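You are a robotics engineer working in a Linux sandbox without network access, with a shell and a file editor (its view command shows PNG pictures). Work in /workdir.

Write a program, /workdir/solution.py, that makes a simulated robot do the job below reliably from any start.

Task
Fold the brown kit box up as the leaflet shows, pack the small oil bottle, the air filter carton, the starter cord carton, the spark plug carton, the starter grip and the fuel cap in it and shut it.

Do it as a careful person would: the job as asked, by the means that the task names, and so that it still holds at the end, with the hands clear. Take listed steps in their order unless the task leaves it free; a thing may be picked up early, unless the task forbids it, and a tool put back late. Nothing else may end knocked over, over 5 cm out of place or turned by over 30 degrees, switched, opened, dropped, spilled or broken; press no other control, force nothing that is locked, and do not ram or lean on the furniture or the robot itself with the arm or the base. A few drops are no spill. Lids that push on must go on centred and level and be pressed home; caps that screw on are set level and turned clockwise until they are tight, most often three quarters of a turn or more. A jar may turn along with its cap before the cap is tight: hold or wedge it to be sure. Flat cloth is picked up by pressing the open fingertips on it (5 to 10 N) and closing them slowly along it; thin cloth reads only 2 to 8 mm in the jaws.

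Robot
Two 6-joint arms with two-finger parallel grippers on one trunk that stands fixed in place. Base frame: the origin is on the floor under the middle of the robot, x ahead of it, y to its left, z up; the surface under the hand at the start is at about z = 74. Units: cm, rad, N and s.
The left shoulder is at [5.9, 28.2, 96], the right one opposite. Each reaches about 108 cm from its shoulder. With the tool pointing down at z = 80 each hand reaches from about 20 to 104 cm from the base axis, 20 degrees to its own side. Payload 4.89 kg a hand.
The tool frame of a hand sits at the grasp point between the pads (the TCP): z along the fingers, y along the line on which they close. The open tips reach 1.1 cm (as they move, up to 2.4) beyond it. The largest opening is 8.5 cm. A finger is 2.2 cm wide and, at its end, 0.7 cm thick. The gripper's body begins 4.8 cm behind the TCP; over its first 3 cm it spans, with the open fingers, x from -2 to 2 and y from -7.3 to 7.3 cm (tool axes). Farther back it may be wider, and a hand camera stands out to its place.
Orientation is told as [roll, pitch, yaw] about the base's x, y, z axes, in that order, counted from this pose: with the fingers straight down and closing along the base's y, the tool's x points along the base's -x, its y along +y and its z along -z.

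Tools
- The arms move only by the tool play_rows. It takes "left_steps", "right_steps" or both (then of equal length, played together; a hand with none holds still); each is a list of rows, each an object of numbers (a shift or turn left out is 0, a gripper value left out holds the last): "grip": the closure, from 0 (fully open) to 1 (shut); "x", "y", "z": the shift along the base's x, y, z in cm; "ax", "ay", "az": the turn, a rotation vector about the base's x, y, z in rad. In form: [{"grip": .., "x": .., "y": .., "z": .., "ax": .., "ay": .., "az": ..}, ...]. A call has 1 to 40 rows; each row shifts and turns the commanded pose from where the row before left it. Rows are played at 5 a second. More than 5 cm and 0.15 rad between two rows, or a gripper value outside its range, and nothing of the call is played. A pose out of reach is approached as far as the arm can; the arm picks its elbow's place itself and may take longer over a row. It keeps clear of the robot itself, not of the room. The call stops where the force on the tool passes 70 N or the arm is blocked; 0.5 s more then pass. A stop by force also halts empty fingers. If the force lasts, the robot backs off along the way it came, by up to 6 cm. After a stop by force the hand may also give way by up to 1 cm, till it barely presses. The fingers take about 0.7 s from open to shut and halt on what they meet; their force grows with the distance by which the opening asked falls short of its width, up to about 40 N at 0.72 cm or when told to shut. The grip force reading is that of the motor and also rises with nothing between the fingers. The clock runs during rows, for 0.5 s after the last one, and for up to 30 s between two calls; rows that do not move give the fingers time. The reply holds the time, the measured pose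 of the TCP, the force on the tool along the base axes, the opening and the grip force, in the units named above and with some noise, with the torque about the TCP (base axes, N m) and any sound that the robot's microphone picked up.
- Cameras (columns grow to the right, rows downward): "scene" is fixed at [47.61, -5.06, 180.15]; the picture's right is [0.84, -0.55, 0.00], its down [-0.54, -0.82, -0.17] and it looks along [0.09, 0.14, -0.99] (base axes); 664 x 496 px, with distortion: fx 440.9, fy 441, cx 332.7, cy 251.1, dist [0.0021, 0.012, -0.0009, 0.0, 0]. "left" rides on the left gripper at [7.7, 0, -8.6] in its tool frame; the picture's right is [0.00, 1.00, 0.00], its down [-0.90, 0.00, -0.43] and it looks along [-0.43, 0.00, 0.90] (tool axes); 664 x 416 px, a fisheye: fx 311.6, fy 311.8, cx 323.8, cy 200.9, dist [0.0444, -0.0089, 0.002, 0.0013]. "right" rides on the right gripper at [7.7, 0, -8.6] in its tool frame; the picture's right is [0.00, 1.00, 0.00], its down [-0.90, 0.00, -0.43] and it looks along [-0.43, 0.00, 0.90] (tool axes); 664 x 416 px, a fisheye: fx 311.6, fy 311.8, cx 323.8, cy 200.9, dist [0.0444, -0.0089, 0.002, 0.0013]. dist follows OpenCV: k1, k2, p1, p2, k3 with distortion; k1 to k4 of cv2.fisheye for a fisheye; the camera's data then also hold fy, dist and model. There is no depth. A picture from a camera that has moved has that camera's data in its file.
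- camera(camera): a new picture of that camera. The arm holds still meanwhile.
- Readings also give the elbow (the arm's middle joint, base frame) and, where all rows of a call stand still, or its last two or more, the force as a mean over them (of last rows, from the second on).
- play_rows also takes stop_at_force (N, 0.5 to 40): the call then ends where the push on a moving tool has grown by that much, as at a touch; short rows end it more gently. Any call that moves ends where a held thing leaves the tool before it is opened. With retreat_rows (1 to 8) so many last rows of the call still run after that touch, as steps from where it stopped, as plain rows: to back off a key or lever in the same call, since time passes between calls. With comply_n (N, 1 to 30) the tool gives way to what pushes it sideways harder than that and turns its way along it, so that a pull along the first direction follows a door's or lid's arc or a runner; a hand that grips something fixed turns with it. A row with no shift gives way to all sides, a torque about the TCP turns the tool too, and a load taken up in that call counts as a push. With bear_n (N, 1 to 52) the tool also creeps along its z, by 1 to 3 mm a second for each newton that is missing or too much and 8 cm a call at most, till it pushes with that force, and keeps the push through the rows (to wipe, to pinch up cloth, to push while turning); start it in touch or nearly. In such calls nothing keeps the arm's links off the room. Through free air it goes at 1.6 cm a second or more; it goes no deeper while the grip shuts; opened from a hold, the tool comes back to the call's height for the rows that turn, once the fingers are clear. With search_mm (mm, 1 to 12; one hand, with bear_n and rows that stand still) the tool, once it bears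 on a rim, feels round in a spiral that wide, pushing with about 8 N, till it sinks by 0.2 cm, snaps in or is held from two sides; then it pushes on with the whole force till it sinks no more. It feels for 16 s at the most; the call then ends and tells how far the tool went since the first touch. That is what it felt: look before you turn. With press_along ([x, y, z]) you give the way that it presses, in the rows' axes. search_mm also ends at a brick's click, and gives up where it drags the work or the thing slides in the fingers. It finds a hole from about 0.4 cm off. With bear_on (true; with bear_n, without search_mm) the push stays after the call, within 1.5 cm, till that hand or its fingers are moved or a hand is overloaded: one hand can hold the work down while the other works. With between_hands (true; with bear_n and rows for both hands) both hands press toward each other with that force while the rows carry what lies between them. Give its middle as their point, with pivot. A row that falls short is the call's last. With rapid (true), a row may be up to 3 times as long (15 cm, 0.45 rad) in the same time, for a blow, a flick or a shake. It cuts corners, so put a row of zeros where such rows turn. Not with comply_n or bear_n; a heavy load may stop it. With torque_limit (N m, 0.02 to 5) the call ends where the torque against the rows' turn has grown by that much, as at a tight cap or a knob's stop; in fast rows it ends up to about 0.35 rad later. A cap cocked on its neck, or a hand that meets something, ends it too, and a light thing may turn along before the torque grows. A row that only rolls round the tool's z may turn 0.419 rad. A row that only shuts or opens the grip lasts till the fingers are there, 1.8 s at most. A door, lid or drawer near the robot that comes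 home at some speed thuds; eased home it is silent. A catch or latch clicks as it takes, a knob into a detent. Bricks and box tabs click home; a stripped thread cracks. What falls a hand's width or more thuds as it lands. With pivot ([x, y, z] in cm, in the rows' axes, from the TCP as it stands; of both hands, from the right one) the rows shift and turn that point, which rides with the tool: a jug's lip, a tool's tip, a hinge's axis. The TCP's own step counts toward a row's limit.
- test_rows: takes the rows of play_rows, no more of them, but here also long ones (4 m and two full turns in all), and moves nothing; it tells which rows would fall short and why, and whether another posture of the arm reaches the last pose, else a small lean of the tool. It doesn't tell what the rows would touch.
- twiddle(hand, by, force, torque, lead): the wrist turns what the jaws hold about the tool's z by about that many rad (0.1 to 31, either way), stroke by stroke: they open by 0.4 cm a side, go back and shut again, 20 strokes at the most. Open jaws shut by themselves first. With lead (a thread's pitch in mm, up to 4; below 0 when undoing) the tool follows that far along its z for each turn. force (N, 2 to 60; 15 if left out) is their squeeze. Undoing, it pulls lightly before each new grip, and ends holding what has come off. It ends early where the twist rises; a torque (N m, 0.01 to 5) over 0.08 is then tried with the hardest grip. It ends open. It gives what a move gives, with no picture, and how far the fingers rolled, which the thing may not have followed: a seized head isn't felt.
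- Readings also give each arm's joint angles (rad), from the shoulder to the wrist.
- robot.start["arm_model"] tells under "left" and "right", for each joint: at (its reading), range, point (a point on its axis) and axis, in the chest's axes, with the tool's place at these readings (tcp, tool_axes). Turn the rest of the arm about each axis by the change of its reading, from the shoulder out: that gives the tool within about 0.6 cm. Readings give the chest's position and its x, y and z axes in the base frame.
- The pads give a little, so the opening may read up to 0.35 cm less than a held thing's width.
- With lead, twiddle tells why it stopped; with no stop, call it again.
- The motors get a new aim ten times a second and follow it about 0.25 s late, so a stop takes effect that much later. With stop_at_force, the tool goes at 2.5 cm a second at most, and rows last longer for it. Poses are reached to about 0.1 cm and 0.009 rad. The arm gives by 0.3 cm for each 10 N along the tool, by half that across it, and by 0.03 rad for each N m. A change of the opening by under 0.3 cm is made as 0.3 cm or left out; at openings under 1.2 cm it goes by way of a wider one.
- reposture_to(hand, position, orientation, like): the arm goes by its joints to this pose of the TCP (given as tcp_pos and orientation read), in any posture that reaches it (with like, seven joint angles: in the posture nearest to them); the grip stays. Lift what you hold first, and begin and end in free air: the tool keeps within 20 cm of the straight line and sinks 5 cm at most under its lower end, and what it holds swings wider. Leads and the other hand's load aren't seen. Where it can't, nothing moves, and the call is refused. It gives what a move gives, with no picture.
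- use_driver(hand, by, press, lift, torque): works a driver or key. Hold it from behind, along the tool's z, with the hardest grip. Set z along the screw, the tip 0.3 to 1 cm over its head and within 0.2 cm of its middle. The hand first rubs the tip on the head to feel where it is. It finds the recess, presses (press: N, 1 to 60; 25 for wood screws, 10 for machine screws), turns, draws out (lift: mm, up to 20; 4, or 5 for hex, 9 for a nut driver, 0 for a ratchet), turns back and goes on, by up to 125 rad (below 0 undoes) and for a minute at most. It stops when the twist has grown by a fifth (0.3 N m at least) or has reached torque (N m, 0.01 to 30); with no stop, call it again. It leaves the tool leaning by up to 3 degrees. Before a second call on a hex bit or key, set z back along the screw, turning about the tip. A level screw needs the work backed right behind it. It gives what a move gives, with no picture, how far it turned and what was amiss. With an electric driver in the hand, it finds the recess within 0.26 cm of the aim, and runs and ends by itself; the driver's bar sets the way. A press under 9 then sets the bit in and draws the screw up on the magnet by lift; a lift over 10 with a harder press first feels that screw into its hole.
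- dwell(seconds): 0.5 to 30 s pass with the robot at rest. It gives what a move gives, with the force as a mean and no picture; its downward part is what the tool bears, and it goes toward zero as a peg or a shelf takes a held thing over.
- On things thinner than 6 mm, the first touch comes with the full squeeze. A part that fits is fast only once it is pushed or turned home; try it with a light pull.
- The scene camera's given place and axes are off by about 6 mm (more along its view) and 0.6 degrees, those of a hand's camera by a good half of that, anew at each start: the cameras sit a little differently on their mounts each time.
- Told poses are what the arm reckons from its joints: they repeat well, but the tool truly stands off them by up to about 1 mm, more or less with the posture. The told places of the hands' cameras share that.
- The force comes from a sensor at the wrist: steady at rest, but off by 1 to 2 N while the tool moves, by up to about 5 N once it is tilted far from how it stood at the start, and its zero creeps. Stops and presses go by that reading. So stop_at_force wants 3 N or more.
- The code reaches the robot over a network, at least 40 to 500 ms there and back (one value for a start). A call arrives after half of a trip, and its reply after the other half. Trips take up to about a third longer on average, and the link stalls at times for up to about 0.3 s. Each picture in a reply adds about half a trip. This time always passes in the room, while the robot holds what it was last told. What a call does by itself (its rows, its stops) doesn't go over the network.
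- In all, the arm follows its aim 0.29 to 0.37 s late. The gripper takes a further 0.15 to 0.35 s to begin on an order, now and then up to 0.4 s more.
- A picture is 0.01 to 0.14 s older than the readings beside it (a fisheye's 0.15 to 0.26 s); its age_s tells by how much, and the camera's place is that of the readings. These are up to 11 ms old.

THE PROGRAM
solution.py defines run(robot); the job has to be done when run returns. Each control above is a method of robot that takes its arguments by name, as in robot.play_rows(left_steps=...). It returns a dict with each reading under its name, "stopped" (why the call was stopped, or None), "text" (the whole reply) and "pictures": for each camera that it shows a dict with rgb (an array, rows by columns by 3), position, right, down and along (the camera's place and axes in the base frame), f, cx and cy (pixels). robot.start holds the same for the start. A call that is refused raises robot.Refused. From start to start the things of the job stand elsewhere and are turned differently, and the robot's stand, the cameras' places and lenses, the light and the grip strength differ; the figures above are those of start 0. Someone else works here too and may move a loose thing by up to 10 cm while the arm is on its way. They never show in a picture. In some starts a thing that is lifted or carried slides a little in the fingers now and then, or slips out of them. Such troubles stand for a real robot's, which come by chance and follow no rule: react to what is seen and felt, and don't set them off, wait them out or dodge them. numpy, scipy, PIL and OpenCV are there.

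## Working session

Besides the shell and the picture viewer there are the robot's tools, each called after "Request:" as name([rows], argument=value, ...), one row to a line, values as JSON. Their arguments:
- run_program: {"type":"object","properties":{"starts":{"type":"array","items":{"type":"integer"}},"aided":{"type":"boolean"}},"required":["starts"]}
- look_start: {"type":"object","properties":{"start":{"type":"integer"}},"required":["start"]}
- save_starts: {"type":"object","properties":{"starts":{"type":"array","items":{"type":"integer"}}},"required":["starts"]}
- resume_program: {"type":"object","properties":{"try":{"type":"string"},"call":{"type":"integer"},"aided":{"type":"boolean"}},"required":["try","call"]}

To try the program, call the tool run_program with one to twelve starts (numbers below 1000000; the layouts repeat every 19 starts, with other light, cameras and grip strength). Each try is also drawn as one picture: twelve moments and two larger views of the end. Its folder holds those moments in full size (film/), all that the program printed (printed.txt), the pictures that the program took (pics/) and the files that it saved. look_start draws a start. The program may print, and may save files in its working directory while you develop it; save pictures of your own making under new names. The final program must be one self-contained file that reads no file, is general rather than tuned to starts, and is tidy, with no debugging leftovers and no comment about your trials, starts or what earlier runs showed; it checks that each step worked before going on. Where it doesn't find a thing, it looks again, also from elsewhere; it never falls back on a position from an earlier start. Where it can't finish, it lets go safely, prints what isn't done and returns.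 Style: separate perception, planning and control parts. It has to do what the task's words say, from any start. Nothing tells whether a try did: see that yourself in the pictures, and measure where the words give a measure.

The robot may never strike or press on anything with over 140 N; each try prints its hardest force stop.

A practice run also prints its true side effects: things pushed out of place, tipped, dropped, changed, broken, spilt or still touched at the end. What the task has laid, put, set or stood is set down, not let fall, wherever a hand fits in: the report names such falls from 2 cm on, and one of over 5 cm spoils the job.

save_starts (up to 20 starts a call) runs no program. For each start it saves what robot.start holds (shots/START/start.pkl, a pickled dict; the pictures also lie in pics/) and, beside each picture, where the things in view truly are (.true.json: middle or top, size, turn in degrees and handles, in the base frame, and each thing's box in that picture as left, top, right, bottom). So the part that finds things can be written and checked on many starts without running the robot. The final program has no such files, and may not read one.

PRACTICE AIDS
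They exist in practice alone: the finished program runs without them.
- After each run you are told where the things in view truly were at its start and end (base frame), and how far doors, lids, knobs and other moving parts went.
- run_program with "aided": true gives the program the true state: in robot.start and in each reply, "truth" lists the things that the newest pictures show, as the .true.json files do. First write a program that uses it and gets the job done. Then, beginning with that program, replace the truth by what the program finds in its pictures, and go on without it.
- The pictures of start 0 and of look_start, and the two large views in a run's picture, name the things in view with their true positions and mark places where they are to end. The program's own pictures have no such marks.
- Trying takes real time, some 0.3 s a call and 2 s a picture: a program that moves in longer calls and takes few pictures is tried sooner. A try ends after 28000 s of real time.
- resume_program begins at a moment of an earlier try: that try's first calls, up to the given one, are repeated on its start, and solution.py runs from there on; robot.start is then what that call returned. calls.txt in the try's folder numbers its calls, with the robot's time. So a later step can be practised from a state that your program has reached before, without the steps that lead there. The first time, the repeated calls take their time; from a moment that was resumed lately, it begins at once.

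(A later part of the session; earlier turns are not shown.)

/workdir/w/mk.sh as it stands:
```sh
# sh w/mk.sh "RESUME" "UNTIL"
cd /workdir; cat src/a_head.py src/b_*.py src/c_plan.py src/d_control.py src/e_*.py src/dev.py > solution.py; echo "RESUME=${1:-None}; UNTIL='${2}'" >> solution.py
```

```bash
cd /workdir; cat src/d_control.py; sed -n 1,300p src/e_job.py
```

```text
# ----------------------------------------------------------------------------
# Control: the arms
# ----------------------------------------------------------------------------

class Arms:
    """Turns waypoints into rows and keeps track of the readings and the commanded poses."""
    ROW_TIME, ROW_TURN, CALL_ROWS, GIVE = 0.2, 0.14, 40, 0.015

    def __init__(self, robot):
        self.robot = robot
        self.readings = dict(robot.start)
        self.aim = {hand: self.measured(hand) for hand in HANDS}
        self.adrift = set(HANDS)
        self.clicks = 0

    def measured(self, hand):
        rotation = Rotation.from_euler('xyz', self.readings[hand + '_orientation']).as_matrix()
        return pose(self.readings[hand + '_tcp_pos'], rotation @ TOOL_DOWN)

    def force(self, hand):
        return np.array(self.readings[hand + '_contact_force'])

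    def gap(self, hand):
        return self.readings[hand + '_finger_gap']

    def picture(self, hand):
        """A picture from a hand's camera, once the hand has come to rest in free air."""
        for _ in range(4):
            before = self.measured(hand)
            reply = self.robot.camera(camera=hand)
            self.readings.update(reply)
            if np.linalg.norm(difference(before, self.measured(hand))[:3]) < 0.04:
                break
        self.aim[hand] = self.measured(hand)
        return reply['pictures'][hand]

    def follow(self, paths, carrying=False, **options):
        """Plays the hands' waypoints together. Tells whether an asked-for force stop came."""
        lines = {hand: self._samples(hand, ways) for hand, ways in paths.items()}
        while any(lines.values()):
            length = max(map(len, lines.values()))
            lines = {hand: line + [(line[-1][0], None)] * (length - len(line)) for hand, line in lines.items()}
            stop = self._play({hand: line[:self.CALL_ROWS] for hand, line in lines.items()}, options)
            if stop is None:
                self.aim.update({hand: line[:self.CALL_ROWS][-1][0] for hand, line in lines.items()})
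                lines = {hand: line[self.CALL_ROWS:] for hand, line in lines.items()}
                continue
            intended, self.aim, self.adrift = self.aim, {hand: self.measured(hand) for hand in HANDS}, set(HANDS)
            if 'stop_at_force' in options and 'as was asked' in stop:
                return True
            if 'left the tool' not in stop:
                raise Trouble(stop)
            if carrying:
                raise Slip(stop)
            row = int(re.search(r'row (\d+)', stop).group(1))
            lines = {hand: self._rejoined(hand, lines.get(hand, [(intended[hand], None)] * row), row) for hand in HANDS}
        for hand in paths:
            if 'bear_n' in options:
                self.adrift.add(hand)
                self.aim[hand] = shifted(self.measured(hand), -self.GIVE * self.force(hand))
            elif hand in self.adrift and np.linalg.norm(self.force(hand)) < 2.0:
                self.adrift.remove(hand)
                self.aim[hand] = self.measured(hand)
        return False

    def _play(self, lines, options):
        """One call of the robot. Returns why it ended early, or None."""
        reply = self.robot.play_rows(**{hand + '_steps': self._rows(hand, line) for hand, line in lines.items()}, **options)
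        self.readings.update(reply)
        notes = reply['text'].splitlines()
        self.clicks += sum(note.count('click') for note in notes if note.startswith('heard'))
        return reply['stopped'] or next((note for note in notes if 'out of reach' in note), None)

    def _samples(self, hand, ways):
        """One pose and opening (or None) for each row."""
        samples, last = [], self.aim[hand]
        for way in ways:
            line = []
            for target in wrist_turn(last, way.pose):
                step = difference(last, target)
                count = int(np.ceil(max(np.linalg.norm(step[:3]) / (way.speed * self.ROW_TIME),
                                        np.linalg.norm(step[3:]) / self.ROW_TURN, 1e-3)))
                line += [between(last, target, (k + 1) / count) for k in range(count)]
                last = target
            line += [last] * int(round(way.rest / self.ROW_TIME))
            samples += [(line[0], way.gap)] + [(matrix, None) for matrix in line[1:]]
        return samples

    def _rows(self, hand, samples):
        rows, last = [], self.aim[hand]
        for target, gap in samples:
            rows.append(dict(zip(('x', 'y', 'z', 'ax', 'ay', 'az'), difference(last, target).tolist())))
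            if gap is not None:
                rows[-1]['grip'] = float(np.clip(1 - gap / MAX_GAP, 0, 1))
            last = target
        return rows

    def _rejoined(self, hand, line, done):
        """What is left of a path after a harmless stop, from where the hand stands."""
        gaps = [gap for _, gap in line[:done] if gap is not None]
        return self._samples(hand, [Way(line[done - 1][0], gap=gaps[-1] if gaps else None)]) + line[done:]


# ----------------------------------------------------------------------------
# Control: keeping track of the box and the parts
# ----------------------------------------------------------------------------

class Bench:
    """The arms at the table, and what is known of where things lie."""

    def __init__(self, robot):
        self.arms = Arms(robot)
        self.cameras = {hand: Camera() for hand in HANDS}
        self.table_edge = self.frame = self.first_sighting = None
        self.parts, self.fallen = {}, set()
        self.lid_raised = False

    @property
    def front(self):
        return self.frame.front_hand

    @property
    def lid(self):
        return self.frame.lid_hand

    def move(self, paths, **options):
        """Plays waypoints that are given in the box frame."""
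        return self.arms.follow({hand: [replace(way, pose=self.frame.tool_pose(way.pose)) for way in ways]
                                 for hand, ways in paths.items()}, **options)

    def at(self, hand):
        return self.frame.local_pose(self.arms.aim[hand])

    def raised(self, hand, height=11.0):
        """A waypoint in the box frame straight above the hand, at this height at least."""
        return Way(above(self.at(hand), max(height, self.at(hand)[2, 3])))

    def route(self, hand, end, height):
        """Waypoints in the base frame from where a hand is to over a pose, round the leaflet and over the lid."""
        poses = route(self.arms.aim[hand], end, height, self.table_edge)
        return [Way(matrix) for matrix in (over_lid(poses, self.frame) if self.lid_raised else poses)]

    def withdraw(self, hand):
        """Eases a hand's grip and takes it straight up."""
        here = self.arms.aim[hand]
        self.arms.follow({hand: [Way(here, gap=self.arms.gap(hand) + 1.0, rest=0.8), Way(above(here, max(here[2, 3], TABLE_Z + 24)), 10)]})

    def view(self, hand):
        return View(self.arms.picture(hand), self.cameras[hand])

    def look_round(self, stations, hands=HANDS):
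        """Views of the whole table from high above it."""
        self.arms.follow({hand: [Way(above(self.arms.aim[hand], max(self.arms.aim[hand][2, 3], TABLE_Z + 22)))] for hand in hands})
        views = []
        for station in stations:
            self.arms.follow({hand: [Way(survey_pose(hand, station), gap=MAX_GAP, rest=0.6)] for hand in hands})
            views += [self.view(hand) for hand in hands]
        return views

    def survey(self):
        """Finds the table's edge, the flat blank and the parts, and learns the cameras' mounts."""
        views = []
        for stations in SURVEYS:
            views += self.look_round(stations)
            if self.frame is None and not self._find_blank(views):
                continue
            self._note_parts(views, [part for part in PARTS if part not in self.parts])
            if len(self.parts) == len(PARTS):
                break
        if self.frame is None:
            raise Trouble('the flat box was not found')

    def _find_blank(self, views):
        self.table_edge = find_table_edge(views)
        if self.table_edge is None:
            return False
        rough = search_box(views, (BLANK,), (self.table_edge + 5, -30), (self.table_edge + 40, 30), range(0, 360, 3))
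        sighting = Sighting(list(views), (BLANK,), rough)
        fit_box([sighting], calibrate=True)
        if support(views, sighting.frame, BLANK) < 0.6:
            return False
        self.frame, self.first_sighting = sighting.frame, sighting
        for camera in self.cameras.values():
            learn_colours(camera, views, self.table_edge, self.frame)
        return True

    def shapes(self, part):
        return PARTS[part] if part in self.fallen else PARTS[part][:1]

    def _note_parts(self, views, parts):
        for part in parts:
            found = find_part(views, self.shapes(part), (self.table_edge, -62), (self.table_edge + 65, 62), 0.16)
            if found is not None:
                self.parts[part] = found

    def search_part(self, part):
        """Looks for a part that isn't where it was, from one round of stations after another."""
        self.parts.pop(part, None)
        for stations in SURVEYS:
            self._note_parts(self.look_round(stations), [part])
            if part in self.parts:
                return
        raise Trouble(f'the {part} was not found')

    def look(self, *hands, shift=(0.0, 0.0, 0.0)):
        """Views of the box from its two ends."""
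        stations = {self.front: FRONT_LOOK, self.lid: LID_LOOK}
        self.move({hand: [self.raised(hand), Way(shifted(stations[hand], np.array(shift)), gap=MAX_GAP, rest=0.6)] for hand in hands})
        return [self.view(hand) for hand in hands]

    def sharpen(self, views, *outlines):
        """Corrects the box's place on the edges in these views. Tells whether they bear it out."""
        sighting = Sighting(views, outlines, self.frame)
        fit_box([sighting])
        if min(support(views, sighting.frame, outline) for outline in outlines) < 0.6:
            return False
        self.frame = sighting.frame
        return True

    def locate_box(self, *outlines):
        """Finds the box with both hands, also where it isn't where it was. Returns the views."""
        for shift in ((0.0, 0.0, 0.0), (0.0, 0.0, 0.0), (3.0, 0.0, 8.0), (-4.0, 0.0, 8.0)):
            views, known = self.look(*HANDS, shift=shift), self.frame
            found = self.sharpen(views, *outlines)
            if not found:
                middle = np.array([known.x, known.y])
                self.frame = search_box(views, outlines, middle - 15, middle + 15, known.heading + np.arange(-36, 37, 3))
                found = self.sharpen(views, *outlines)
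            if not found:
                self.frame = known
            elif np.hypot(self.frame.x - known.x, self.frame.y - known.y) < 5.0:
                return views
        raise Trouble('the box was not found again')


# ----------------------------------------------------------------------------
# Control: handling the parts
# ----------------------------------------------------------------------------

class Packer:
    """Moves the parts out of the way and into the box."""
    TRIES = 4

    def __init__(self, bench):
        self.bench, self.arms = bench, bench.arms
        self.holding = None

    def clear_working_area(self):
        """Sets aside the parts that lie where the blank or the fingers have to go."""
        bench = self.bench
        area = working_area(bench.frame, working_frame(bench.frame, bench.table_edge))
        for part in list(bench.parts):
            for _ in range(self.TRIES):
                if part not in bench.parts:
                    self._sight(part)
                if clearance(area, bench.parts[part]) > 1.5:
                    break
                self._attempt(self._set_aside, part, area)
            else:
                raise Trouble(f'the {part} stays in the way')

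    def gather(self):
        """Draws the parts that lie far out nearer, while the box is still flat, and leaves none in the way."""
        for part in list(self.bench.parts):
            if not self._plan(part).upright:
                self._reach(part)
        self.clear_working_area()

    def pack(self):
        """Puts each part at its place in the tray, and checks at the end that they all still lie in it."""
        views = self.bench.locate_box(TRAY)
        for part in PARTS:
            views = self._pack(part)
        for part in PARTS:
            if not self._lies(views, part, lambda found: is_inside(found, self.bench.frame)):
                self._pack(part)

    def lower_held_part(self):
        """Brings a part that is still in the fingers straight down until it rests."""
        if self.holding:
            hand = self.holding.hand
            self.arms.follow({hand: [Way(above(self.arms.aim[hand], self.holding.pose[2, 3]), 2.5)]}, stop_at_force=4.0)

    def _attempt(self, step, part, *arguments):
        """Runs a step with a part; after a slip the hand rises, and the part has to be looked for."""
        bench = self.bench
        try:
            step(part, *arguments)
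        except Slip:
            hand, self.holding = self.holding.hand, None
            del bench.parts[part]
            bench.fallen.add(part)
            bench.move({hand: [bench.raised(hand, 22.0)]})

    def _pack(self, part):
        """Returns the views that were taken once the part lay at its place."""
        for _ in range(self.TRIES):
            self._attempt(self._put_in, part)
            views = self.bench.locate_box(TRAY)
            if self._lies(views, part, lambda found: is_at_slot(part, found, self.bench.frame)):
                return views
        raise Trouble(f'the {part} is not packed')

    def _put_in(self, part):
        """Sets a part down at its place, or a little beside it where it meets something; failing that, puts it back."""
        bench = self.bench
        grasp = self._take(part)
        target = slot_pose(part, grasp, bench.frame)
        poses = route_to_tray(grasp.pose, target, bench.frame, bench.table_edge)
        self._carry(grasp, poses)
        if any(self._lower(grasp, shifted(target, bench.frame.axes @ nudge)) for nudge in NUDGES):
            bench.parts[part] = slot_place(part, grasp.shape, bench.frame)
        else:
            self._carry(grasp, poses[::-1])
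            self._lower(grasp, grasp.pose)
        self._let_go(grasp)

    def _lies(self, views, part, test):
        """Whether a part passes a test of its place in the tray; where the views leave a doubt, a hand takes a closer look."""
        bench = self.bench
        shapes = bench.shapes(part)
        slot = slot_place(part, shapes[0], bench.frame)
        found = find_part(views, shapes, slot.xy - 4, slot.xy + 4, 0.08, CARD)
        if found is not None:
            bench.parts[part] = found
        if found is None or not test(found):
            self._sight(part)
        return test(bench.parts[part])

    def _set_aside(self, part, area):
        bench = self.bench
        grasp, found = self._take(part), bench.parts[part]
        spot = free_spot(area, bench.table_edge, found, [other for other in bench.parts.values() if other is not found])
        target = shifted(grasp.pose, np.r_[spot.xy - found.xy, -grasp.floor])
        self._carry(grasp, route(grasp.pose, target, 7.0, bench.table_edge))
        self._lower(grasp, target)
        self._let_go(grasp)
        bench.parts[part] = spot

    def _go_over(self, hand, matrix, gap):
        """Parks the other hand and brings this one to a pose from above."""
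        bench, other = self.bench, next(other for other in HANDS if other != hand)
        self.arms.follow({other: bench.route(other, parking_pose(other, bench.frame), 24.0)})
        ways = bench.route(hand, matrix, 14.0)
        self.arms.follow({hand: [replace(ways[0], gap=gap)] + ways[1:] + [Way(matrix, rest=0.6)]})

    def _plan(self, part):
        return plan_grasp(self.bench.parts[part], self.bench.frame)

    def _is_hemmed_in(self, grasp):
        return self.bench.lid_raised and not grasp.floor and meets_box(grasp.pose, grasp.shape.width + GRASP_PLAY, self.bench.frame)

    def _sight(self, part):
        """Looks at a part from right above it until it lies as it was expected to. Returns its grasp."""
        bench = self.bench
        for _ in range(2 * self.TRIES):
            searched = part not in bench.parts
            if searched:
                bench.search_part(part)
            expected, grasp = bench.parts[part], self._plan(part)
            if self._is_hemmed_in(grasp):
                self._drag_out(part)
                continue
            self._go_over(grasp.hand, grasp.hover, MAX_GAP)
            found = find_part([bench.view(grasp.hand)], bench.shapes(part), expected.xy - 12, expected.xy + 12, 0.08, grasp.floor, searched)
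            if found is None:
                del bench.parts[part]
                continue
            bench.parts[part] = found
            better = self._plan(part)
            step = difference(grasp.pose, better.pose)
            as_expected = better.hand == grasp.hand and np.linalg.norm(step[:3]) < 2.0 and np.linalg.norm(step[3:]) < 0.4
            if as_expected and not self._is_hemmed_in(better):
                return better
        raise Trouble(f'the {part} could not be made out')

    def _drag_out(self, part):
        """Draws a part away from the box under the fingertips, and looks where the part and the box then lie."""
        bench = self.bench
        hand, on_top, pull = plan_drag(bench.parts[part], bench.frame)
        over = shifted(on_top, W * 1.3)
        outside = shifted(over, pull)
        self._go_over(hand, outside, 0.0)
        self.arms.follow({hand: [Way(over, 8, rest=0.4)]})
        if self.arms.follow({hand: [Way(shifted(on_top, -W * 0.9), 1.5)]}, stop_at_force=4.0):
            pressed = shifted(self.arms.aim[hand], -W * 0.35)
            self.arms.follow({hand: [Way(pressed, rest=0.4), Way(shifted(pressed, pull), 4, rest=0.4)]})
        self.arms.follow({hand: [Way(shifted(self.arms.aim[hand], W * 1.5), 5), Way(outside, 8), Way(above(outside, TABLE_Z + 24))]})
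        bench.locate_box(TRAY)
        bench.search_part(part)

    def _reach(self, part):
        """Sights a part, and hooks it nearer as long as an upright hand doesn't reach it. Returns its grasp."""
        for _ in range(self.TRIES):
            grasp = self._sight(part)
            if grasp.upright:
                return grasp
            hand, found = grasp.hand, self.bench.parts[part]
            behind, pull = plan_hook(hand, found)
            self.arms.follow({hand: [Way(shifted(behind, W * 8), gap=0.0, rest=0.4), Way(shifted(behind, W * 3), 12)]})
            self.arms.follow({hand: [Way(behind, 2.5)]}, stop_at_force=4.0)
```

```bash
cd /workdir; sed -n 300,575p src/e_job.py; cat src/dev.py
```

```text
            self.arms.follow({hand: [Way(behind, 2.5)]}, stop_at_force=4.0)
            end = shifted(self.arms.aim[hand], pull)
            self.arms.follow({hand: [Way(end, 5), Way(shifted(end, W * 8), 10)]})
            self.bench.parts[part] = found.moved(pull)
        raise Trouble(f'the {part} is out of reach')

    def _take(self, part):
        """Grips a part where it lies."""
        for _ in range(self.TRIES):
            grasp = self._reach(part)
            hand, width, over = grasp.hand, grasp.shape.width, shifted(grasp.pose, W * (grasp.shape.height + 0.5))
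            self.arms.follow({hand: [Way(shifted(over, W * 3), gap=width + GRASP_PLAY, rest=0.4), Way(over, 12)]})
            if not self.arms.follow({hand: [Way(grasp.pose, 2.5)]}, stop_at_force=5.0):
                self.arms.follow({hand: [Way(grasp.pose, gap=width - 0.7, rest=1.0)]})
                if abs(self.arms.gap(hand) - width + 0.1) < 0.35:
                    self.holding = grasp
                    return grasp
            wider = max(self.arms.gap(hand), width) + 1.0
            self.arms.follow({hand: [Way(self.arms.aim[hand], gap=wider, rest=0.6), Way(grasp.hover, 10)]})
        raise Trouble(f'the {part} could not be gripped')

    def _carry(self, grasp, poses):
        self.arms.follow({grasp.hand: [Way(matrix, 14.0) for matrix in poses]}, carrying=True)
        INHAND(self, grasp)

    def _lower(self, grasp, target):
        """Lowers the held part by feel. Tells whether it got down to the pose, and didn't come to rest on something else."""
        hand = grasp.hand
        clear = shifted(self.arms.aim[hand], W * 0.4)
        self.arms.follow({hand: [Way(clear), Way(above(target, clear[2, 3]), 5, rest=0.4)]}, carrying=True)
        descent = [Way(shifted(target, W * 0.4), 2.5), Way(shifted(target, -W * 0.05), 1.0)]
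        self.arms.follow({hand: descent}, carrying=True, stop_at_force=4.0)
        return self.arms.aim[hand][2, 3] < target[2, 3] + 1.3

    def _let_go(self, grasp):
        hand = grasp.hand
        self.arms.follow({hand: [Way(self.arms.aim[hand], gap=grasp.shape.width + 0.7, rest=0.8)]})
        self.holding = None
        self.arms.follow({hand: [Way(shifted(self.arms.aim[hand], W * 3), 8), Way(above(self.arms.aim[hand], TABLE_Z + 12))]})


# ----------------------------------------------------------------------------
# Control: folding the box
# ----------------------------------------------------------------------------

class Folder:
    """Folds the box. One hand holds the card down while the other works."""
    TRIES = 3

    def __init__(self, bench):
        self.bench, self.arms = bench, bench.arms

    def square_blank(self):
        """Slides the blank under both hands' fingertips to its working place. It lags behind them, so they go farther."""
        bench, lead = self.bench, 1.2
        goal = working_frame(bench.frame, bench.table_edge)
        for _ in range(2 * self.TRIES):
            start = bench.frame
            self._slide(goal, lead)
            views = bench.locate_box(BLANK)
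            if well_placed(bench.frame, goal):
                sighting = Sighting(views, (BLANK,), bench.frame)
                fit_box([bench.first_sighting, sighting], calibrate=True)
                bench.frame = sighting.frame
                return
            asked, made = travel(start, goal), travel(start, bench.frame)
            DBG('slide', lead, (asked @ made) / (asked @ asked) / lead)
            lead = np.clip(lead * (asked @ asked) / max(asked @ made, 0.1), 1.0, 2.0)
        raise Trouble('the blank could not be slid to a working place')

    def _slide(self, goal, lead):
        bench, rotation = self.bench, hand_down(0, 8, 0)
        bench.move({hand: [bench.raised(hand, 16.0)] + plan_press(spot[:2], rotation, 0.65, MAX_GAP)
                    for hand, spot in zip((bench.front, bench.lid), SLIDE_SPOTS)})
        frames = frames_between(bench.frame, goal, int(lead * abs(travel(bench.frame, goal)).max() / 0.9) + 2, lead)
        self.arms.follow({hand: [Way(frame.tool_pose(bench.at(hand))) for frame in frames] for hand in HANDS})
        bench.frame = goal

    def _hold(self, hand, point, rotation, press=1.6, level=CARD):
        *approach, pressed = plan_press(point, rotation, press, level=level)
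        self.bench.move({hand: [self.bench.raised(hand)] + approach})
        free = self.arms.force(hand)
        self.bench.move({hand: [pressed]})
        DBG('hold', press, self.arms.force(hand) - free)
        if (self.arms.force(hand) - free)[2] < 5 * press:
            raise Trouble('the hand that should hold the box down meets nothing')

    def _lift_edge(self, hand, panel, press=15.0, end=56):
        """Rubs a flat panel's edge up with one pad, so that it stays a little open."""
        bench = self.bench
        for height, level in ((10.0, -0.1), (4.0, -0.2), (4.0, 0.0), (4.0, -0.1)):
            bench.move({hand: panel.approach(height, level)})
            bench.move({hand: [Way(bench.at(hand), rest=1.2)]}, bear_n=press, press_along=(bench.frame.axes @ -panel.out).tolist())
            arc = panel.rub_up(bench.at(hand), end)
            bench.move({hand: arc})
            loaded = self.arms.force(hand)
            bench.move({hand: panel.let_back(arc)})
            if np.linalg.norm(loaded - self.arms.force(hand)) > 2.0:
                return
        raise Trouble('a panel could not be lifted off the table')

    def _stand_up(self, lifted, pushed, rotation, end, hold, back, press=15.0):
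        """Lifts a flat panel's edge at one place and pushes the panel over at another, so that it stays standing."""
        bench = self.bench
        self._lift_edge(bench.lid, lifted, press)
        bench.move({bench.lid: pushed.push_over(bench.at(bench.lid), rotation, end, hold, back)})

    def _fold_until_done(self, name, hand, fold, is_open, sides=(1, -1), shift=(0.0, 0.0, 0.0)):
        """Folds a panel on each side, looks at them and folds again those that are still open."""
        for _ in range(self.TRIES):
            for su in sides:
                fold(su)
            view, = self.bench.look(hand, shift=shift)
            sides = [su for su in sides if is_open(view, su)]
            DBG('open', name, sides)
            if not sides:
                return
        raise Trouble(f'{name} does not stay folded')

    def fold_sides(self):
        """Stands both side walls up."""
        bench, rotation = self.bench, hand_down(90, 18, 90)

        def fold(su):
            bench.move({bench.lid: [Way(tips_at((0, 6, 9), rotation))]})
            self._stand_up(side_panel(su, 1.5), side_panel(su, 2.3), rotation, 165, 4.0, 75)
            bench.move({bench.lid: [Way(tips_at((0, 6, 9), rotation))]})

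        self._hold(bench.front, (0, -1), hand_down(0, 40, -90))
        bench.sharpen(bench.look(bench.lid), BLANK)
        self._fold_until_done('a side wall', bench.lid, fold, lambda view, su: side_is_open(view, bench.frame, su), shift=-4 * V)

    def fold_ears(self):
        """Turns the back ears in, then the front ones."""
        bench = self.bench
        self._fold_ears(bench.lid, 1, FLAT_LID)
        bench.move({bench.front: [bench.raised(bench.front, 12.0), Way(tips_at((0, -16, 16), hand_down(-90)))]})
        self._hold(bench.lid, (0, 2.3), hand_down(90, 26, 90))
        self._fold_ears(bench.front, -1, FLAT_FRONT)

    def _fold_ears(self, hand, sv, outline):
        bench = self.bench

        def is_open(view, su):
            bench.sharpen([view], outline)
            return ear_is_open(view, bench.frame, su, sv)

        bench.sharpen(bench.look(hand), outline)
        self._fold_until_done('an ear', hand, lambda su: bench.move({hand: plan_ear(su, sv)}), is_open)

    def fold_front(self):
        """Rolls the front wall over the ears and presses its tabs home."""
        bench, hand = self.bench, self.bench.front
        self._grip_inner_wall()
        bench.move({hand: plan_front_crease()})
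        for _ in range(self.TRIES):
            clicks = self.arms.clicks
            self._roll_front()
            views = bench.look(hand)
            DBG('front', self.arms.clicks - clicks, round(support(views, bench.frame, FRONT_WALL, 0.4), 2), round(support(views, bench.frame, TRAY, 0.4), 2))
            if self.arms.clicks > clicks and support(views, bench.frame, FRONT_WALL, 0.4) > 0.6:
                return
        raise Trouble('the front wall does not lock')

    def _grip_inner_wall(self):
        bench, hand = self.bench, self.bench.front
        for _ in range(self.TRIES):
            self._lift_edge(hand, INNER_PANEL, end=88)
            bench.move({hand: [bench.raised(hand, 10.0)] + plan_fork()})
            if self._holds_card(hand):
                return
            bench.move({hand: plan_fork()[1::-1]})
        raise Trouble('the inner wall could not be gripped')

    def _holds_card(self, hand):
        return self.arms.gap(hand) > 0.12

    def _roll_front(self):
        bench, hand = self.bench, self.bench.front
        bench.move({hand: plan_roll()})
        bench.move({hand: [Way(squeezing(2.2), 3, gap=0.0, rest=0.6)]})
        for _ in range(8):
            if self.arms.gap(hand) < 1.1:
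                break
            bench.move({hand: [Way(squeezing(self.arms.gap(hand) - 0.5), 2, rest=0.6)]})
        bench.move({hand: [Way(bench.at(hand), rest=0.6), Way(bench.at(hand), gap=3.0, rest=1.0), bench.raised(hand, 12.0)]})
        bench.move({hand: plan_press((0, -7.8), hand_down(0), 0.3, level=5.5)})
        for force in (20, 35):
            bench.move({hand: [Way(bench.at(hand), rest=1.6)]}, bear_n=force)

    def crease_lid(self):
        """Stands the lid's two wings and its flap up while the lid lies flat."""
        bench, hand, rotation = self.bench, self.bench.lid, hand_down(90, 18, 90)

        def fold_wing(su):
            bench.move({hand: [Way(tips_at((0, 28.5, 9), rotation))]})
            self._stand_up(wing_panel(su, 23.5), wing_panel(su, 24), rotation, 172, 4.0, 80)
            bench.move({hand: [Way(tips_at((0, 28.5, 9), rotation))]})

        def fold_flap(_):
            bench.move({hand: [Way(tips_at((0, 33, 10), hand_down(0)), gap=RUB_GAP)]})
            self._stand_up(FLAP_PANEL, FLAP_PANEL, hand_down(0, 8, 90), 112, 1.0, 50, press=18.0)

        bench.locate_box(FLAT_LID, TRAY)
        bench.move({hand: [Way(pose((0, 31, 24), hand_down(90)))]})
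        self._hold(bench.front, (0, 19.9), hand_down(0, 40, -90))
        self._fold_until_done('a wing', hand, fold_wing, lambda view, su: wing_is_open(view, bench.frame, su), shift=5 * V)
        self._hold(bench.front, (0, 17), hand_down(0, 40, -90), 1.7)
        self._fold_until_done('the flap', hand, fold_flap, lambda view, _: flap_is_open(view, bench.frame), (1,), 5 * V)

    def raise_lid(self):
        """Sets the back wall's crease, so that wall and lid stand off the table."""
        bench, hand = self.bench, self.bench.lid
        self._hold(bench.front, (0, 4.3), hand_down(0, 30, -90), 1.3)
        for _ in range(self.TRIES):
            bench.move({hand: plan_pinch()})
            bench.move({hand: plan_back_crease() if self._holds_card(hand) else plan_pinch()[1::-1]})
            if not lid_is_flat(bench.look(hand)[0], bench.frame):
                bench.lid_raised = True
                return
            bench.move({hand: [Way(pose((0, 33, 24), hand_down(45)))]})
        raise Trouble('the lid does not stay raised')

    def shut_lid(self):
        """Shuts the lid, and looks whether it stays down with the hands off it."""
        bench = self.bench
        for _ in range(self.TRIES):
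            self._tuck_lid_in()
            views = dict(zip(HANDS, bench.locate_box(TRAY)))
            if lid_is_shut(views[bench.front], views[bench.lid], bench.frame):
                return
        raise Trouble('the lid does not stay shut')

    def _tuck_lid_in(self):
        """One hand lowers the lid while the other tucks its flap in behind the front wall."""
        bench, front, lid = self.bench, self.bench.front, self.bench.lid
        self._hold(front, (0, -7.6), hand_down(0, 55, -90), 0.6, 5.4)
        bench.move({lid: plan_lid_push()})
        bench.move({front: [Way(shifted(bench.at(front), W * 1.5 - V), 8), Way(shifted(tucking(62, 50, 2.5), -V * 4))]})
        bench.move({front: [Way(shifted(tucking(66, 50, 1.3), -V * 2))], lid: [Way(straddling(68), 3)]})
        bench.move({front: [Way(tucking(66, flap, 1.3), 5) for flap in (50, 62, 74, 86, 98, 110)]})
        for angle in (74, 79, 83):
            bench.move({front: [Way(shifted(tucking(66, 110, 1.3), -0.15 * (V + W)), 2.5)], lid: [Way(straddling(angle), 1.5)]})
        bench.move({front: [Way(shifted(bench.at(front), W * 0.5 - V * 2), 4), Way(tips_at((0, -10, 9), hand_down(0, 55, -90)))]})
        bench.move({lid: [Way(straddling(angle), 3) for angle in (87, 92)]})
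        over, pressed = plan_press((0, -6.6), hand_down(0, 55, -90), 0.6, level=5.4)[1:]
        bench.move({front: [over, pressed]})
        bench.move({front: [over], lid: [Way(shifted(bench.at(lid), 1.5 * (V + W)), 6), Way(shifted(bench.at(lid), V * 6 + W * 10))]})
        bench.move({front: [replace(pressed, rest=1.0), replace(over, speed=3.0), Way(above(over.pose, 16.0))]})


def run(robot):
    """Folds the tray, packs it and shuts it, step by step; a step that can't be finished ends the job."""
    bench = Bench(robot)
    packer, folder = Packer(bench), Folder(bench)
    steps = [('finding the box and the parts', bench.survey),
             ('making room', packer.clear_working_area),
             ('squaring the blank', folder.square_blank),
             ('gathering the parts', packer.gather),
             ('folding the sides', folder.fold_sides),
             ('folding the ears', folder.fold_ears),
             ('folding the front wall', folder.fold_front),
             ('creasing the wings and the flap', folder.crease_lid),
             ('raising the lid', folder.raise_lid),
             ('packing', packer.pack),
             ('shutting the lid', folder.shut_lid)]
    for index, (_, step) in enumerate(steps):
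        try:
            step()
        except (Trouble, robot.Refused) as trouble:
            print(f"Stopped because {trouble}. Not done: {', '.join(name for name, _ in steps[index:])}.")
            for release in (packer.lower_held_part, lambda: bench.withdraw('left'), lambda: bench.withdraw('right')):
                with suppress(Trouble, robot.Refused):
                    release()
            return
    print('The box is folded, packed and shut.')


# ---------------------------------------------------------------- development only
np.set_printoptions(precision=2, suppress=True, linewidth=200)
LOG = open('log.txt', 'w')
def log(*a):
    LOG.write(' '.join(map(str, a)) + '\n'); LOG.flush()
import os
log(os.getcwd())
class Spy:
    """Wraps the robot, logs every call and keeps the truth."""
    def __init__(s, robot):
        s.r = robot; s.start = robot.start; s.Refused = robot.Refused; s.n = 0; s.truth = {}; s.frame = None; s.last = {}; s.tag = ''; s.always = (); s.note(robot.start)
    def note(s, r):
        s.fresh = {t['name'].replace('brown kit box ', ''): t for t in r.get('truth', [])}; s.truth.update(s.fresh)
    def true_frame(s):
        b = s.truth['brown kit box']; return BoxFrame(b['centre'][0], b['centre'][1], b['yaw'] + 90)
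    def angles(s):
        now = {(''.join(w[0] for w in n.split()) if ' ' in n else n): round(t['now']) for n, t in s.fresh.items() if 'now' in t}
        b = s.fresh.get('brown kit box')
        if b: now['box'] = (b['centre'][0], b['centre'][1], b['centre'][2], b['yaw'], b['tilt'])
        o = ' '.join(f'{k}={v}' for k, v in now.items() if s.last.get(k, 0) != v or k in s.always); s.last.update(now); return o
    def __getattr__(s, name):
        def call(**kw):
            r = getattr(s.r, name)(**kw); s.n += 1; s.lastr = r
            if name == 'test_rows': return r
            s.note(r); o = f'#{s.n} {s.tag}'; s.tag = ''
            if name == 'camera': o += ' shot ' + kw['camera']
            else:
                o += f" {r['t']:.0f}s"
                for h in HANDS:
                    if h + '_steps' in kw or name == 'dwell':
                        p, F = np.array(r[h + '_tcp_pos']), np.array(r[h + '_contact_force'])
                        if s.frame: p, F = s.frame.local(p), F @ s.frame.axes
                        o += f" {h[0].upper()}({p[0]:.1f},{p[1]:.1f},{p[2]:.1f}) F({F[0]:.0f},{F[1]:.0f},{F[2]:.0f}) g{r[h + '_finger_gap']:.1f}/{r.get(h + '_gripper_force', 0):.0f}"
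                extra = [l for l in r['text'].split('\n') if l.strip() and not l.startswith(('t:', 'left_', 'right_', 'chest', 'stopped', 'stops so far')) and 'joints allow' not in l]
                if r['stopped'] or extra: o += ' !! ' + (r['stopped'] or '')[:100] + ' / '.join(extra)[:200]
            log(o, s.angles()); return r
        return call

import pickle, traceback
SPY = None; BENCH = None; META = []
def DBG(*a): log('>>', *a)
def pname(sh): return next(p for p in PARTS if sh in PARTS[p])
def tname(p): return 'small oil bottle' if p == 'oil bottle' else p
BOTTLE, FILTER, CORD, PLUG, GRIP, CAP = PARTS
def INHAND(packer, grasp):
    v = packer.bench.view(grasp.hand); t = SPY.truth[tname(pname(grasp.shape))]; T = packer.arms.measured(grasp.hand)
    DBG('inhand', pname(grasp.shape), (np.array(t['centre']) - T[:3, 3]) @ T[:3, :3], 'planned', round(grasp.offset, 1), 'tilt', t['tilt'])
def ferr():
    t = SPY.true_frame(); f = BENCH.frame
    return f'err({t.local([f.x, f.y, 74])[0]:.1f},{t.local([f.x, f.y, 74])[1]:.1f},{wrap(f.heading - t.heading):.1f})'
def _patch():
    B = Bench; view0, sharp0, init0 = B.view, B.sharpen, B.__init__
    def init(s, robot):
        global BENCH
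        init0(s, robot); BENCH = s
        if RESUME:
            d = pickle.load(open(f'/workdir/runs/{RESUME[0]}/state_{RESUME[1]}.pkl', 'rb'))
            s.frame = BoxFrame(*d['frame']); s.table_edge = d['edge']; s.parts = {p: Found(PARTS[p][0], *d['parts'][p]) for p in PARTS if p in d['parts']}
            for h in HANDS: s.cameras[h].mount, s.cameras[h].tint, s.cameras[h].card_warmth = (*d['cams'][h], d['cams'][h][1][0] - d['cams'][h][1][2] + .25)[:3]
            s.lid_raised = RESUME[1] in ('pack', 'shut_lid'); s.arms.aim = d['aim']; s.arms.adrift = d['adrift']; SPY.n = d['n']; SPY.frame = s.frame; SPY.truth = {**d['truth'], **SPY.truth}
    def view(s, hand):
        v = view0(s, hand)
        META.append(dict(n=SPY.n, hand=hand, step=SPY.step, by=[f.name for f in traceback.extract_stack()[-6:-1]], truth=dict(SPY.truth), tool=s.arms.measured(hand), gap=s.arms.gap(hand),
                         frame=s.frame and (s.frame.x, s.frame.y, s.frame.heading), mount=s.cameras[hand].mount, tint=s.cameras[hand].tint, card=s.cameras[hand].card_warmth, edge=s.table_edge,
                         pic={k: w for k, w in SPY.lastr['pictures'][hand].items() if k != 'rgb'}, png=cv2.imencode('.png', np.asarray(SPY.lastr['pictures'][hand]['rgb']))[1]))
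        pickle.dump(META[-1], open('meta.pkl', 'ab')); return v
    def sharpen(s, views, *o):
        r = sharp0(s, views, *o); SPY.frame = s.frame
        DBG('sharpen', r, ferr(), [round(float(support(views, s.frame, k)), 2) for k in o]); return r
    B.__init__, B.view, B.sharpen = init, view, sharpen
    fp0 = find_part
    def fp(views, shapes, *a):
        part = pname(shapes[0]); f = fp0(views, shapes, *a); t = SPY.truth.get(tname(part))
        if len(views) <= 2 or f is None:
            DBG('find', part + ('#%d' % shapes.index(f.shape) if f and len(shapes) > 1 else ''), 'NONE' if f is None else '%.1f,%.1f,%d/%.2f' % (f.x - t['centre'][0], f.y - t['centre'][1], 0 if f.shape.round else wrap(f.heading - t['yaw'], 180), f.match),
                t and (BENCH.frame.local(t['centre']), round(wrap(t['yaw'] - BENCH.frame.heading - 90, 180)), t['tilt']))
        return f
    globals()['find_part'] = fp
    def wrapstep(cls, name):
        f = getattr(cls, name)
        def g(s, *a):
            b = BENCH; SPY.step = name
            if RESUME and name == RESUME[1]: SPY.on = True
            if not SPY.on: return
            if b.frame:
                SPY.frame = b.frame
                pickle.dump(dict(frame=(b.frame.x, b.frame.y, b.frame.heading), edge=b.table_edge, parts={p: (k.x, k.y, k.heading, k.match) for p, k in b.parts.items()},
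                                 cams={h: (c.mount, c.tint, c.card_warmth) for h, c in b.cameras.items()}, aim=b.arms.aim, adrift=b.arms.adrift, n=SPY.n, truth=SPY.truth), open(f'state_{name}.pkl', 'wb'))
            log('==', name, 'call', SPY.n, 't', round(b.arms.readings['t']), *([ferr()] if b.frame else []), ' '.join(f'{k}={v}' for k, v in SPY.last.items() if v and k != 'box'))
            try: r = f(s, *a)
            except Exception as e:
                log('== FAIL', name, repr(e)[:300], ' '.join(f'{k}={v}' for k, v in SPY.last.items() if v)); raise
            if name == UNTIL:
                log('== STOP', ' '.join(f'{k}={v}' for k, v in SPY.last.items() if v)); raise Trouble('dev stop')
            return r
        setattr(cls, name, g)
    for cls, names in ((Bench, 'survey'), (Packer, 'clear_working_area gather pack'), (Folder, 'square_blank fold_sides fold_ears fold_front crease_lid raise_lid shut_lid')):
        for name in names.split(): wrapstep(cls, name)
_run = run
def run(robot):
    global SPY
    SPY = Spy(robot); SPY.on = not RESUME; SPY.step = ''; _patch()
    try: _run(SPY)
    except Exception: log('== CRASH', traceback.format_exc()); raise
    log('== END t', round(BENCH.arms.readings['t']), ' '.join(f'{k}={v}' for k, v in SPY.last.items() if v))
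    if BENCH.frame and SPY.truth:
        f = SPY.true_frame(); log('== parts', *[f"{p.split()[-2][:4]}{f.local(SPY.truth[tname(p)]['centre']).round(1).tolist()}" for p in PARTS])
```

```bash
cd /workdir; cat w/mkd.sh; cat w/ed.py; cat w/lg.sh; sh w/lg.sh 063_start75 pack END 170 | grep -v sharpen | sed -n 1,140p
```

```text
# sh w/mkd.sh RESUME UNTIL DROPS
cd /workdir; sh w/mk.sh "$1" "$2"; echo "DROPS=$3" >> solution.py; cat w/drop.py >> solution.py
import re,sys
def sub(f,a,b,n=1):
    s=open('/workdir/src/'+f).read()
    assert s.count(a)>=1,(f,a[:60]); assert n!=1 or s.count(a)==1,(f,a[:60],s.count(a))
    open('/workdir/src/'+f,'w').write(s.replace(a,b))
def cut(f,a,b,new):
    """replace from marker a up to (not including) marker b"""
    s=open('/workdir/src/'+f).read(); i=s.index(a); j=s.index(b,i+1) if b else len(s)
    open('/workdir/src/'+f,'w').write(s[:i]+new+s[j:])
# sh w/lg.sh DIR FROM TO WIDTH
sed -n "/== $2/,/== ${3:-END}/p" /workdir/runs/$1/log.txt | grep -v ' shot ' | sed 's/; the commanded pose is now the measured//; s/stopped in //; s/np.float64//g; s/-0,/0,/g; s/-0)/0)/g' | cut -c1-${4:-170}
== pack call 113 t 326 err(0.2,0.0,-0.3) iw=90 wt=90 lf=18 fw=89 rfe=90 lfe=90 llw=95 rlw=95 rs=89 bw=34 ls=89 rbe=88 lbe=88
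#114  331s L(0.1,-8.9,28.0) F(0,0,0) g8.5/0 R(0.0,19.5,27.9) F(0,0,0) g8.5/0 lf=49
#117  334s L(-1.5,-35.7,24.0) F(0,0,1) g8.5/0 
#118  338s R(-8.0,42.3,12.9) F(0,0,0) g8.5/0 
>> find oil bottle -0.0,0.2,0/0.96 (array([-7.76, 41.9 ,  1.  ]), -65, 0)
#120  340s R(-8.0,42.3,5.4) F(0,0,1) g5.2/0 
#121  342s R(-8.0,42.3,2.8) F(0,0,0) g5.2/0 
#122  344s R(-8.0,42.3,2.9) F(1,0,0) g3.6/28 
#123  351s R(-3.8,3.0,12.4) F(0,0,0) g3.6/27 
>> inhand oil bottle [-0.56  0.    1.71] planned -0.7 tilt 0
#125  353s R(-3.9,3.0,12.9) F(1,0,-1) g3.6/27 
#126  358s R(-4.0,3.0,3.2) F(1,0,0) g3.6/28 
#127  360s R(-4.0,3.0,3.2) F(1,0,1) g4.3/0 
#128  361s R(-3.9,3.0,12.1) F(1,0,0) g4.3/0 
#129  365s L(-0.1,-9.0,28.1) F(0,0,0) g8.5/0 R(0.0,19.4,28.0) F(0,0,0) g8.5/0 
>> find oil bottle -0.0,-0.0,0/0.80 (array([-4.61,  2.93,  1.3 ]), 0, 0)
#132  369s R(-2.9,48.3,24.0) F(1,0,0) g8.5/0 
#133  374s L(-7.0,-29.7,12.7) F(0,0,0) g8.5/0 
>> find air filter carton 0.1,0.0,0/0.96 (array([ -6.91, -29.52,   1.  ]), -25, 0)
#135  376s L(-7.0,-29.5,5.2) F(1,0,0) g5.8/0 
#136  378s L(-7.0,-29.5,2.7) F(0,0,1) g5.8/0 
#137  380s L(-7.0,-29.5,2.7) F(0,1,1) g4.2/27 
#138  384s L(6.1,2.6,10.9) F(0,0,0) g4.2/27 
>> inhand air filter carton [ 0.02 -0.04  1.74] planned -0.0 tilt 0
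#140  386s L(6.1,2.6,11.3) F(0,0,0) g4.2/27 
#141  390s L(6.0,2.6,3.1) F(0,0,1) g4.2/26 
#142  392s L(6.0,2.6,3.1) F(0,0,1) g4.9/0 
#143  394s L(6.1,2.6,12.0) F(0,1,0) g4.9/0 
#144  398s L(0.1,-9.1,28.0) F(0,1,0) g8.5/0 R(-0.0,19.5,28.0) F(1,0,0) g8.5/0 
>> find air filter carton -0.3,-0.4,1/0.89 (array([5.97, 2.6 , 1.3 ]), 0, 0)
#147  401s R(-2.9,48.3,24.0) F(1,-1,0) g8.5/0 
#148  405s L(4.9,-45.7,12.9) F(0,0,1) g8.5/0 
>> find starter cord carton 0.2,0.0,0/0.93 (array([  4.99, -45.43,   1.  ]), -41, 0)
#150  408s L(4.8,-45.4,5.4) F(0,1,1) g4.6/0 
#151  409s L(4.8,-45.4,2.9) F(0,0,0) g4.6/0 
#152  412s L(4.8,-45.4,2.9) F(0,0,0) g3.0/27 
#153  416s L(-5.8,-2.7,11.0) F(1,0,0) g3.0/27 
>> inhand starter cord carton [ 0.03 -0.01  1.91] planned -0.0 tilt 0
#155  418s L(-6.0,-2.9,11.5) F(0,1,0) g3.0/27 
#156  423s L(-6.0,-2.9,3.2) F(1,0,3) g3.0/27 
#157  425s L(-6.0,-2.9,3.1) F(0,1,0) g3.8/0 
#158  426s L(-6.0,-2.9,12.0) F(1,0,0) g3.8/0 
#159  429s L(0.0,-9.0,28.0) F(0,1,0) g8.5/0 R(0.0,19.5,28.0) F(1,0,0) g8.5/0 
>> find starter cord carton 0.1,0.3,0/0.92 (array([-5.99, -2.92,  1.3 ]), -90, 0)
#162  433s R(-2.9,48.3,24.0) F(1,-1,0) g8.5/0 
#163  439s L(-25.4,-38.0,12.9) F(1,0,0) g8.5/0 
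>> find spark plug carton 0.0,0.0,0/0.94 (array([-25.25, -37.78,   1.1 ]), 47, 0)
#165  441s L(-25.3,-37.8,5.6) F(0,0,1) g3.8/0 
#166  443s L(-25.3,-37.8,2.9) F(0,1,1) g3.8/0 
#167  446s L(-25.2,-37.8,2.9) F(0,1,1) g2.2/27 
#168  452s L(1.6,-2.2,11.0) F(0,0,0) g2.2/27 
>> inhand spark plug carton [0.01 0.01 1.82] planned 0.0 tilt 0
#170  454s L(1.6,-2.2,11.4) F(1,0,0) g2.2/28 
#171  458s L(1.6,-2.2,3.2) F(1,0,3) g2.2/27 
#172  460s L(1.6,-2.2,3.1) F(0,0,0) g2.9/0 
#173  462s L(1.6,-2.2,11.9) F(1,1,0) g2.9/0 
#174  465s L(0.0,-9.0,28.0) F(0,0,0) g8.5/0 R(-0.1,19.5,28.0) F(0,0,1) g8.5/0 
>> find spark plug carton 0.0,-0.2,2/0.83 (array([ 1.57, -2.17,  1.4 ]), -90, 0)
#177  468s L(-1.3,-35.7,24.1) F(1,1,1) g8.5/0 
#178  474s R(-24.1,27.3,12.9) F(1,0,1) g8.5/0 
>> find starter grip -0.2,0.1,0/0.90 (array([-24.18,  27.45,   0.9 ]), -11, 0)
#180  476s R(-24.0,27.4,5.2) F(0,-1,1) g4.7/0 
#181  478s R(-23.9,27.4,2.8) F(1,-1,1) g4.7/0 
#182  481s R(-23.9,27.4,2.9) F(0,-1,0) g3.0/27 
#183  484s R(-17.5,19.2,12.5) F(1,0,1) g2.3/0 !! row 13 (right hand): the held thing left the toolheard: thud 
#184  485s R(-17.5,19.2,22.0) F(1,0,0) g2.3/0 
#185  488s L(0.1,-9.0,28.0) F(0,0,0) g8.5/0 R(-0.0,19.5,27.9) F(0,-1,1) g8.5/0 
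>> find starter grip NONE (array([-17.62,  22.13,   0.9 ]), -1, 0)
#188  490s L(0.1,-9.0,28.0) F(0,0,0) g8.5/0 R(0.1,19.5,28.0) F(0,-1,0) g8.5/0 
#189  496s L(-6.3,-15.8,35.9) F(1,1,1) g8.5/0 R(-7.0,28.3,36.1) F(1,0,0) g8.5/0 
#192  500s L(3.8,-17.5,38.1) F(0,0,0) g8.5/0 R(2.9,30.4,38.1) F(0,-1,0) g8.5/0 
#195  504s L(-6.0,-25.7,36.0) F(1,1,0) g8.5/0 R(-7.2,38.2,36.0) F(1,-1,1) g8.5/0 
#198  510s L(-1.5,-35.8,24.1) F(0,1,1) g8.5/0 
#199  515s R(-18.3,33.6,5.7) F(2,-1,2) g0.0/22 
#200  517s R(-18.1,23.6,5.6) F(1,-1,2) g0.0/22 
#201  519s R(-18.1,23.6,4.3) F(1,-1,3) g0.0/22 !! row 8 (right hand): the force on the tool changed by as much as was asked; the commanded  
#202  524s R(-18.2,33.6,3.9) F(2,-1,2) g0.0/22 
#203  526s R(-18.2,33.6,24.0) F(2,0,1) g0.0/23 
#204  529s L(-0.1,-8.9,28.0) F(0,0,0) g8.5/0 R(0.0,19.5,28.0) F(0,0,0) g8.5/0 
#207  530s L(-0.1,-9.0,28.0) F(0,0,0) g8.5/0 R(0.0,19.5,28.0) F(0,0,1) g8.5/0 
#208  536s L(-6.2,-15.8,36.1) F(1,0,0) g8.5/0 R(-7.1,28.2,36.0) F(1,-1,0) g8.5/0 
#211  540s L(3.7,-17.7,38.0) F(0,0,0) g8.5/0 R(2.9,30.4,38.0) F(0,0,1) g8.5/0 
#214  544s L(-6.1,-25.9,36.0) F(0,1,0) g8.5/0 R(-7.2,38.1,35.9) F(1,-1,0) g8.5/0 
#217  550s L(-1.4,-35.7,24.0) F(0,1,0) g8.5/0 
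#218  555s R(-18.1,33.7,5.7) F(2,-1,2) g0.0/22 
#219  557s R(-17.9,24.6,5.7) F(2,-1,2) g0.0/21 
#220  559s R(-17.9,24.6,4.3) F(1,-1,3) g0.0/18 !! row 7 (right hand): the force on the tool changed by as much as was asked; the commanded  
#221  563s R(-18.1,33.7,4.0) F(2,-1,2) g0.0/21 
#222  566s R(-18.1,33.7,24.0) F(2,-1,2) g0.0/21 
#223  569s L(-0.0,-9.0,28.0) F(0,1,1) g8.5/0 R(-0.0,19.5,28.0) F(0,-1,1) g8.5/0 
#226  570s L(-0.1,-9.0,28.0) F(0,0,1) g8.5/0 R(-0.0,19.5,28.0) F(0,-1,0) g8.5/0 
#227  576s L(-6.2,-15.8,35.9) F(0,0,0) g8.5/0 R(-7.1,28.3,35.9) F(1,-1,0) g8.5/0 
#230  580s L(3.8,-17.7,38.0) F(0,0,0) g8.5/0 R(2.9,30.4,38.0) F(0,-1,1) g8.5/0 
#233  584s L(-6.0,-25.7,36.0) F(0,1,0) g8.5/0 R(-7.2,38.2,36.0) F(1,0,1) g8.5/0 
#236  589s L(-1.4,-35.8,24.0) F(0,0,1) g8.5/0 
#237  594s R(-17.8,33.9,5.7) F(2,0,2) g0.0/20 
#238  596s R(-17.8,27.0,5.6) F(2,-1,2) g0.0/20 
#239  598s R(-17.8,27.0,4.3) F(1,-1,3) g0.0/18 !! row 7 (right hand): the force on the tool changed by as much as was asked; the commanded  
#240  602s R(-17.9,34.0,3.9) F(2,-1,2) g0.0/21 
#241  604s R(-17.8,34.0,24.0) F(2,-1,1) g0.0/21 
#242  607s L(-0.0,-9.0,28.0) F(1,0,0) g8.5/0 R(0.0,19.5,28.1) F(1,-1,1) g8.5/0 
#245  608s L(0.0,-9.0,28.0) F(1,-1,0) g8.5/0 R(0.0,19.5,28.1) F(0,0,1) g8.5/0 
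#246  615s L(-6.3,-15.8,36.1) F(0,0,0) g8.5/0 R(-7.1,28.2,36.0) F(1,-1,0) g8.5/0 
#249  619s L(3.8,-17.6,38.1) F(0,0,0) g8.5/0 R(2.9,30.4,38.0) F(0,-1,1) g8.5/0 
#252  623s L(-6.0,-25.9,36.0) F(0,0,1) g8.5/0 R(-7.3,38.2,36.0) F(1,0,1) g8.5/0 
#255  628s L(-1.3,-35.8,24.0) F(0,1,1) g8.5/0 
#256  633s R(-17.7,33.2,5.6) F(2,0,2) g0.0/22 
#257  635s R(-17.6,28.2,5.6) F(2,-1,2) g0.0/23 
#258  637s R(-17.6,28.2,4.3) F(2,0,4) g0.0/22 !! row 7 (right hand): the force on the tool changed by as much as was asked; the commanded  
#259  640s R(-17.6,33.2,4.0) F(2,-1,2) g0.0/23 
#260  642s R(-17.6,33.1,24.0) F(2,-1,2) g0.0/23 
#261  645s L(0.0,-9.0,28.0) F(0,0,0) g8.5/0 R(0.0,19.5,28.0) F(0,0,1) g8.5/0 
#264  646s L(-0.0,-9.0,28.0) F(0,0,0) g8.5/0 R(-0.0,19.5,28.0) F(0,0,1) g8.5/0 
#265  653s L(-6.4,-15.8,35.9) F(0,0,0) g8.5/0 R(-7.1,28.2,35.9) F(0,-1,0) g8.5/0 
#268  656s L(3.7,-17.7,38.0) F(0,0,0) g8.5/0 R(2.8,30.4,38.0) F(0,-1,0) g8.5/0 
#271  660s L(-6.1,-25.7,35.9) F(0,1,0) g8.5/0 R(-7.3,38.2,35.9) F(1,-1,1) g8.5/0 
#274  666s L(-1.3,-35.7,24.0) F(0,0,1) g8.5/0 
#275  671s R(-18.0,29.1,12.9) F(0,-1,1) g8.5/0 
>> find starter grip#0 -0.2,0.0,-1/0.90 (array([-18.13,  29.08,   0.9 ]), 6, 0)
#277  673s L(-1.3,-35.7,24.0) F(0,0,0) g8.5/0 
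#278  675s R(-18.0,29.1,12.9) F(1,0,0) g8.5/0 
>> find starter grip#0 -0.2,-0.0,-1/0.90 (array([-18.13,  29.08,   0.9 ]), 6, 0)
#280  678s R(-18.0,29.1,5.2) F(1,0,1) g4.7/0 
#281  679s R(-18.0,29.1,2.9) F(1,0,1) g4.7/0 
#282  682s R(-18.0,29.1,2.9) F(1,0,1) g3.0/27 
#283  688s R(6.0,-3.0,12.5) F(0,0,0) g3.0/26 
>> inhand starter grip [-0.11 -0.08  2.03] planned 0.0 tilt 0
#285  689s R(6.0,-3.0,13.0) F(0,0,0) g3.0/27 
#286  695s R(6.0,-3.1,3.2) F(1,0,3) g3.0/27 
#287  697s R(6.0,-3.1,3.1) F(1,0,1) g3.7/0 
#288  698s R(6.1,-3.0,12.0) F(0,-1,0) g3.7/0 
#289  701s L(0.1,-9.0,28.0) F(0,0,0) g8.5/0 R(0.1,19.5,28.1) F(1,-1,1) g8.5/0 
>> find starter grip#0 -0.2,-0.5,0/0.78 (array([ 6.01, -3.17,  1.2 ]), -90, 0)
#292  705s L(-1.4,-35.7,24.0) F(0,0,0) g8.5/0 
#293  709s R(-24.9,40.6,12.7) F(0,0,1) g8.5/0 
>> find fuel cap -0.1,0.0,0/0.96 (array([-24.98,  40.68,   1.  ]), 61, 0)
#295  711s R(-24.9,40.6,5.3) F(1,0,1) g5.7/0 
#296  713s R(-24.9,40.6,2.7) F(0,0,0) g5.7/0 
#297  716s R(-24.9,40.6,2.7) F(0,0,1) g4.0/24 
#298  722s R(-2.0,-2.3,12.6) F(0,0,0) g4.0/24 
```

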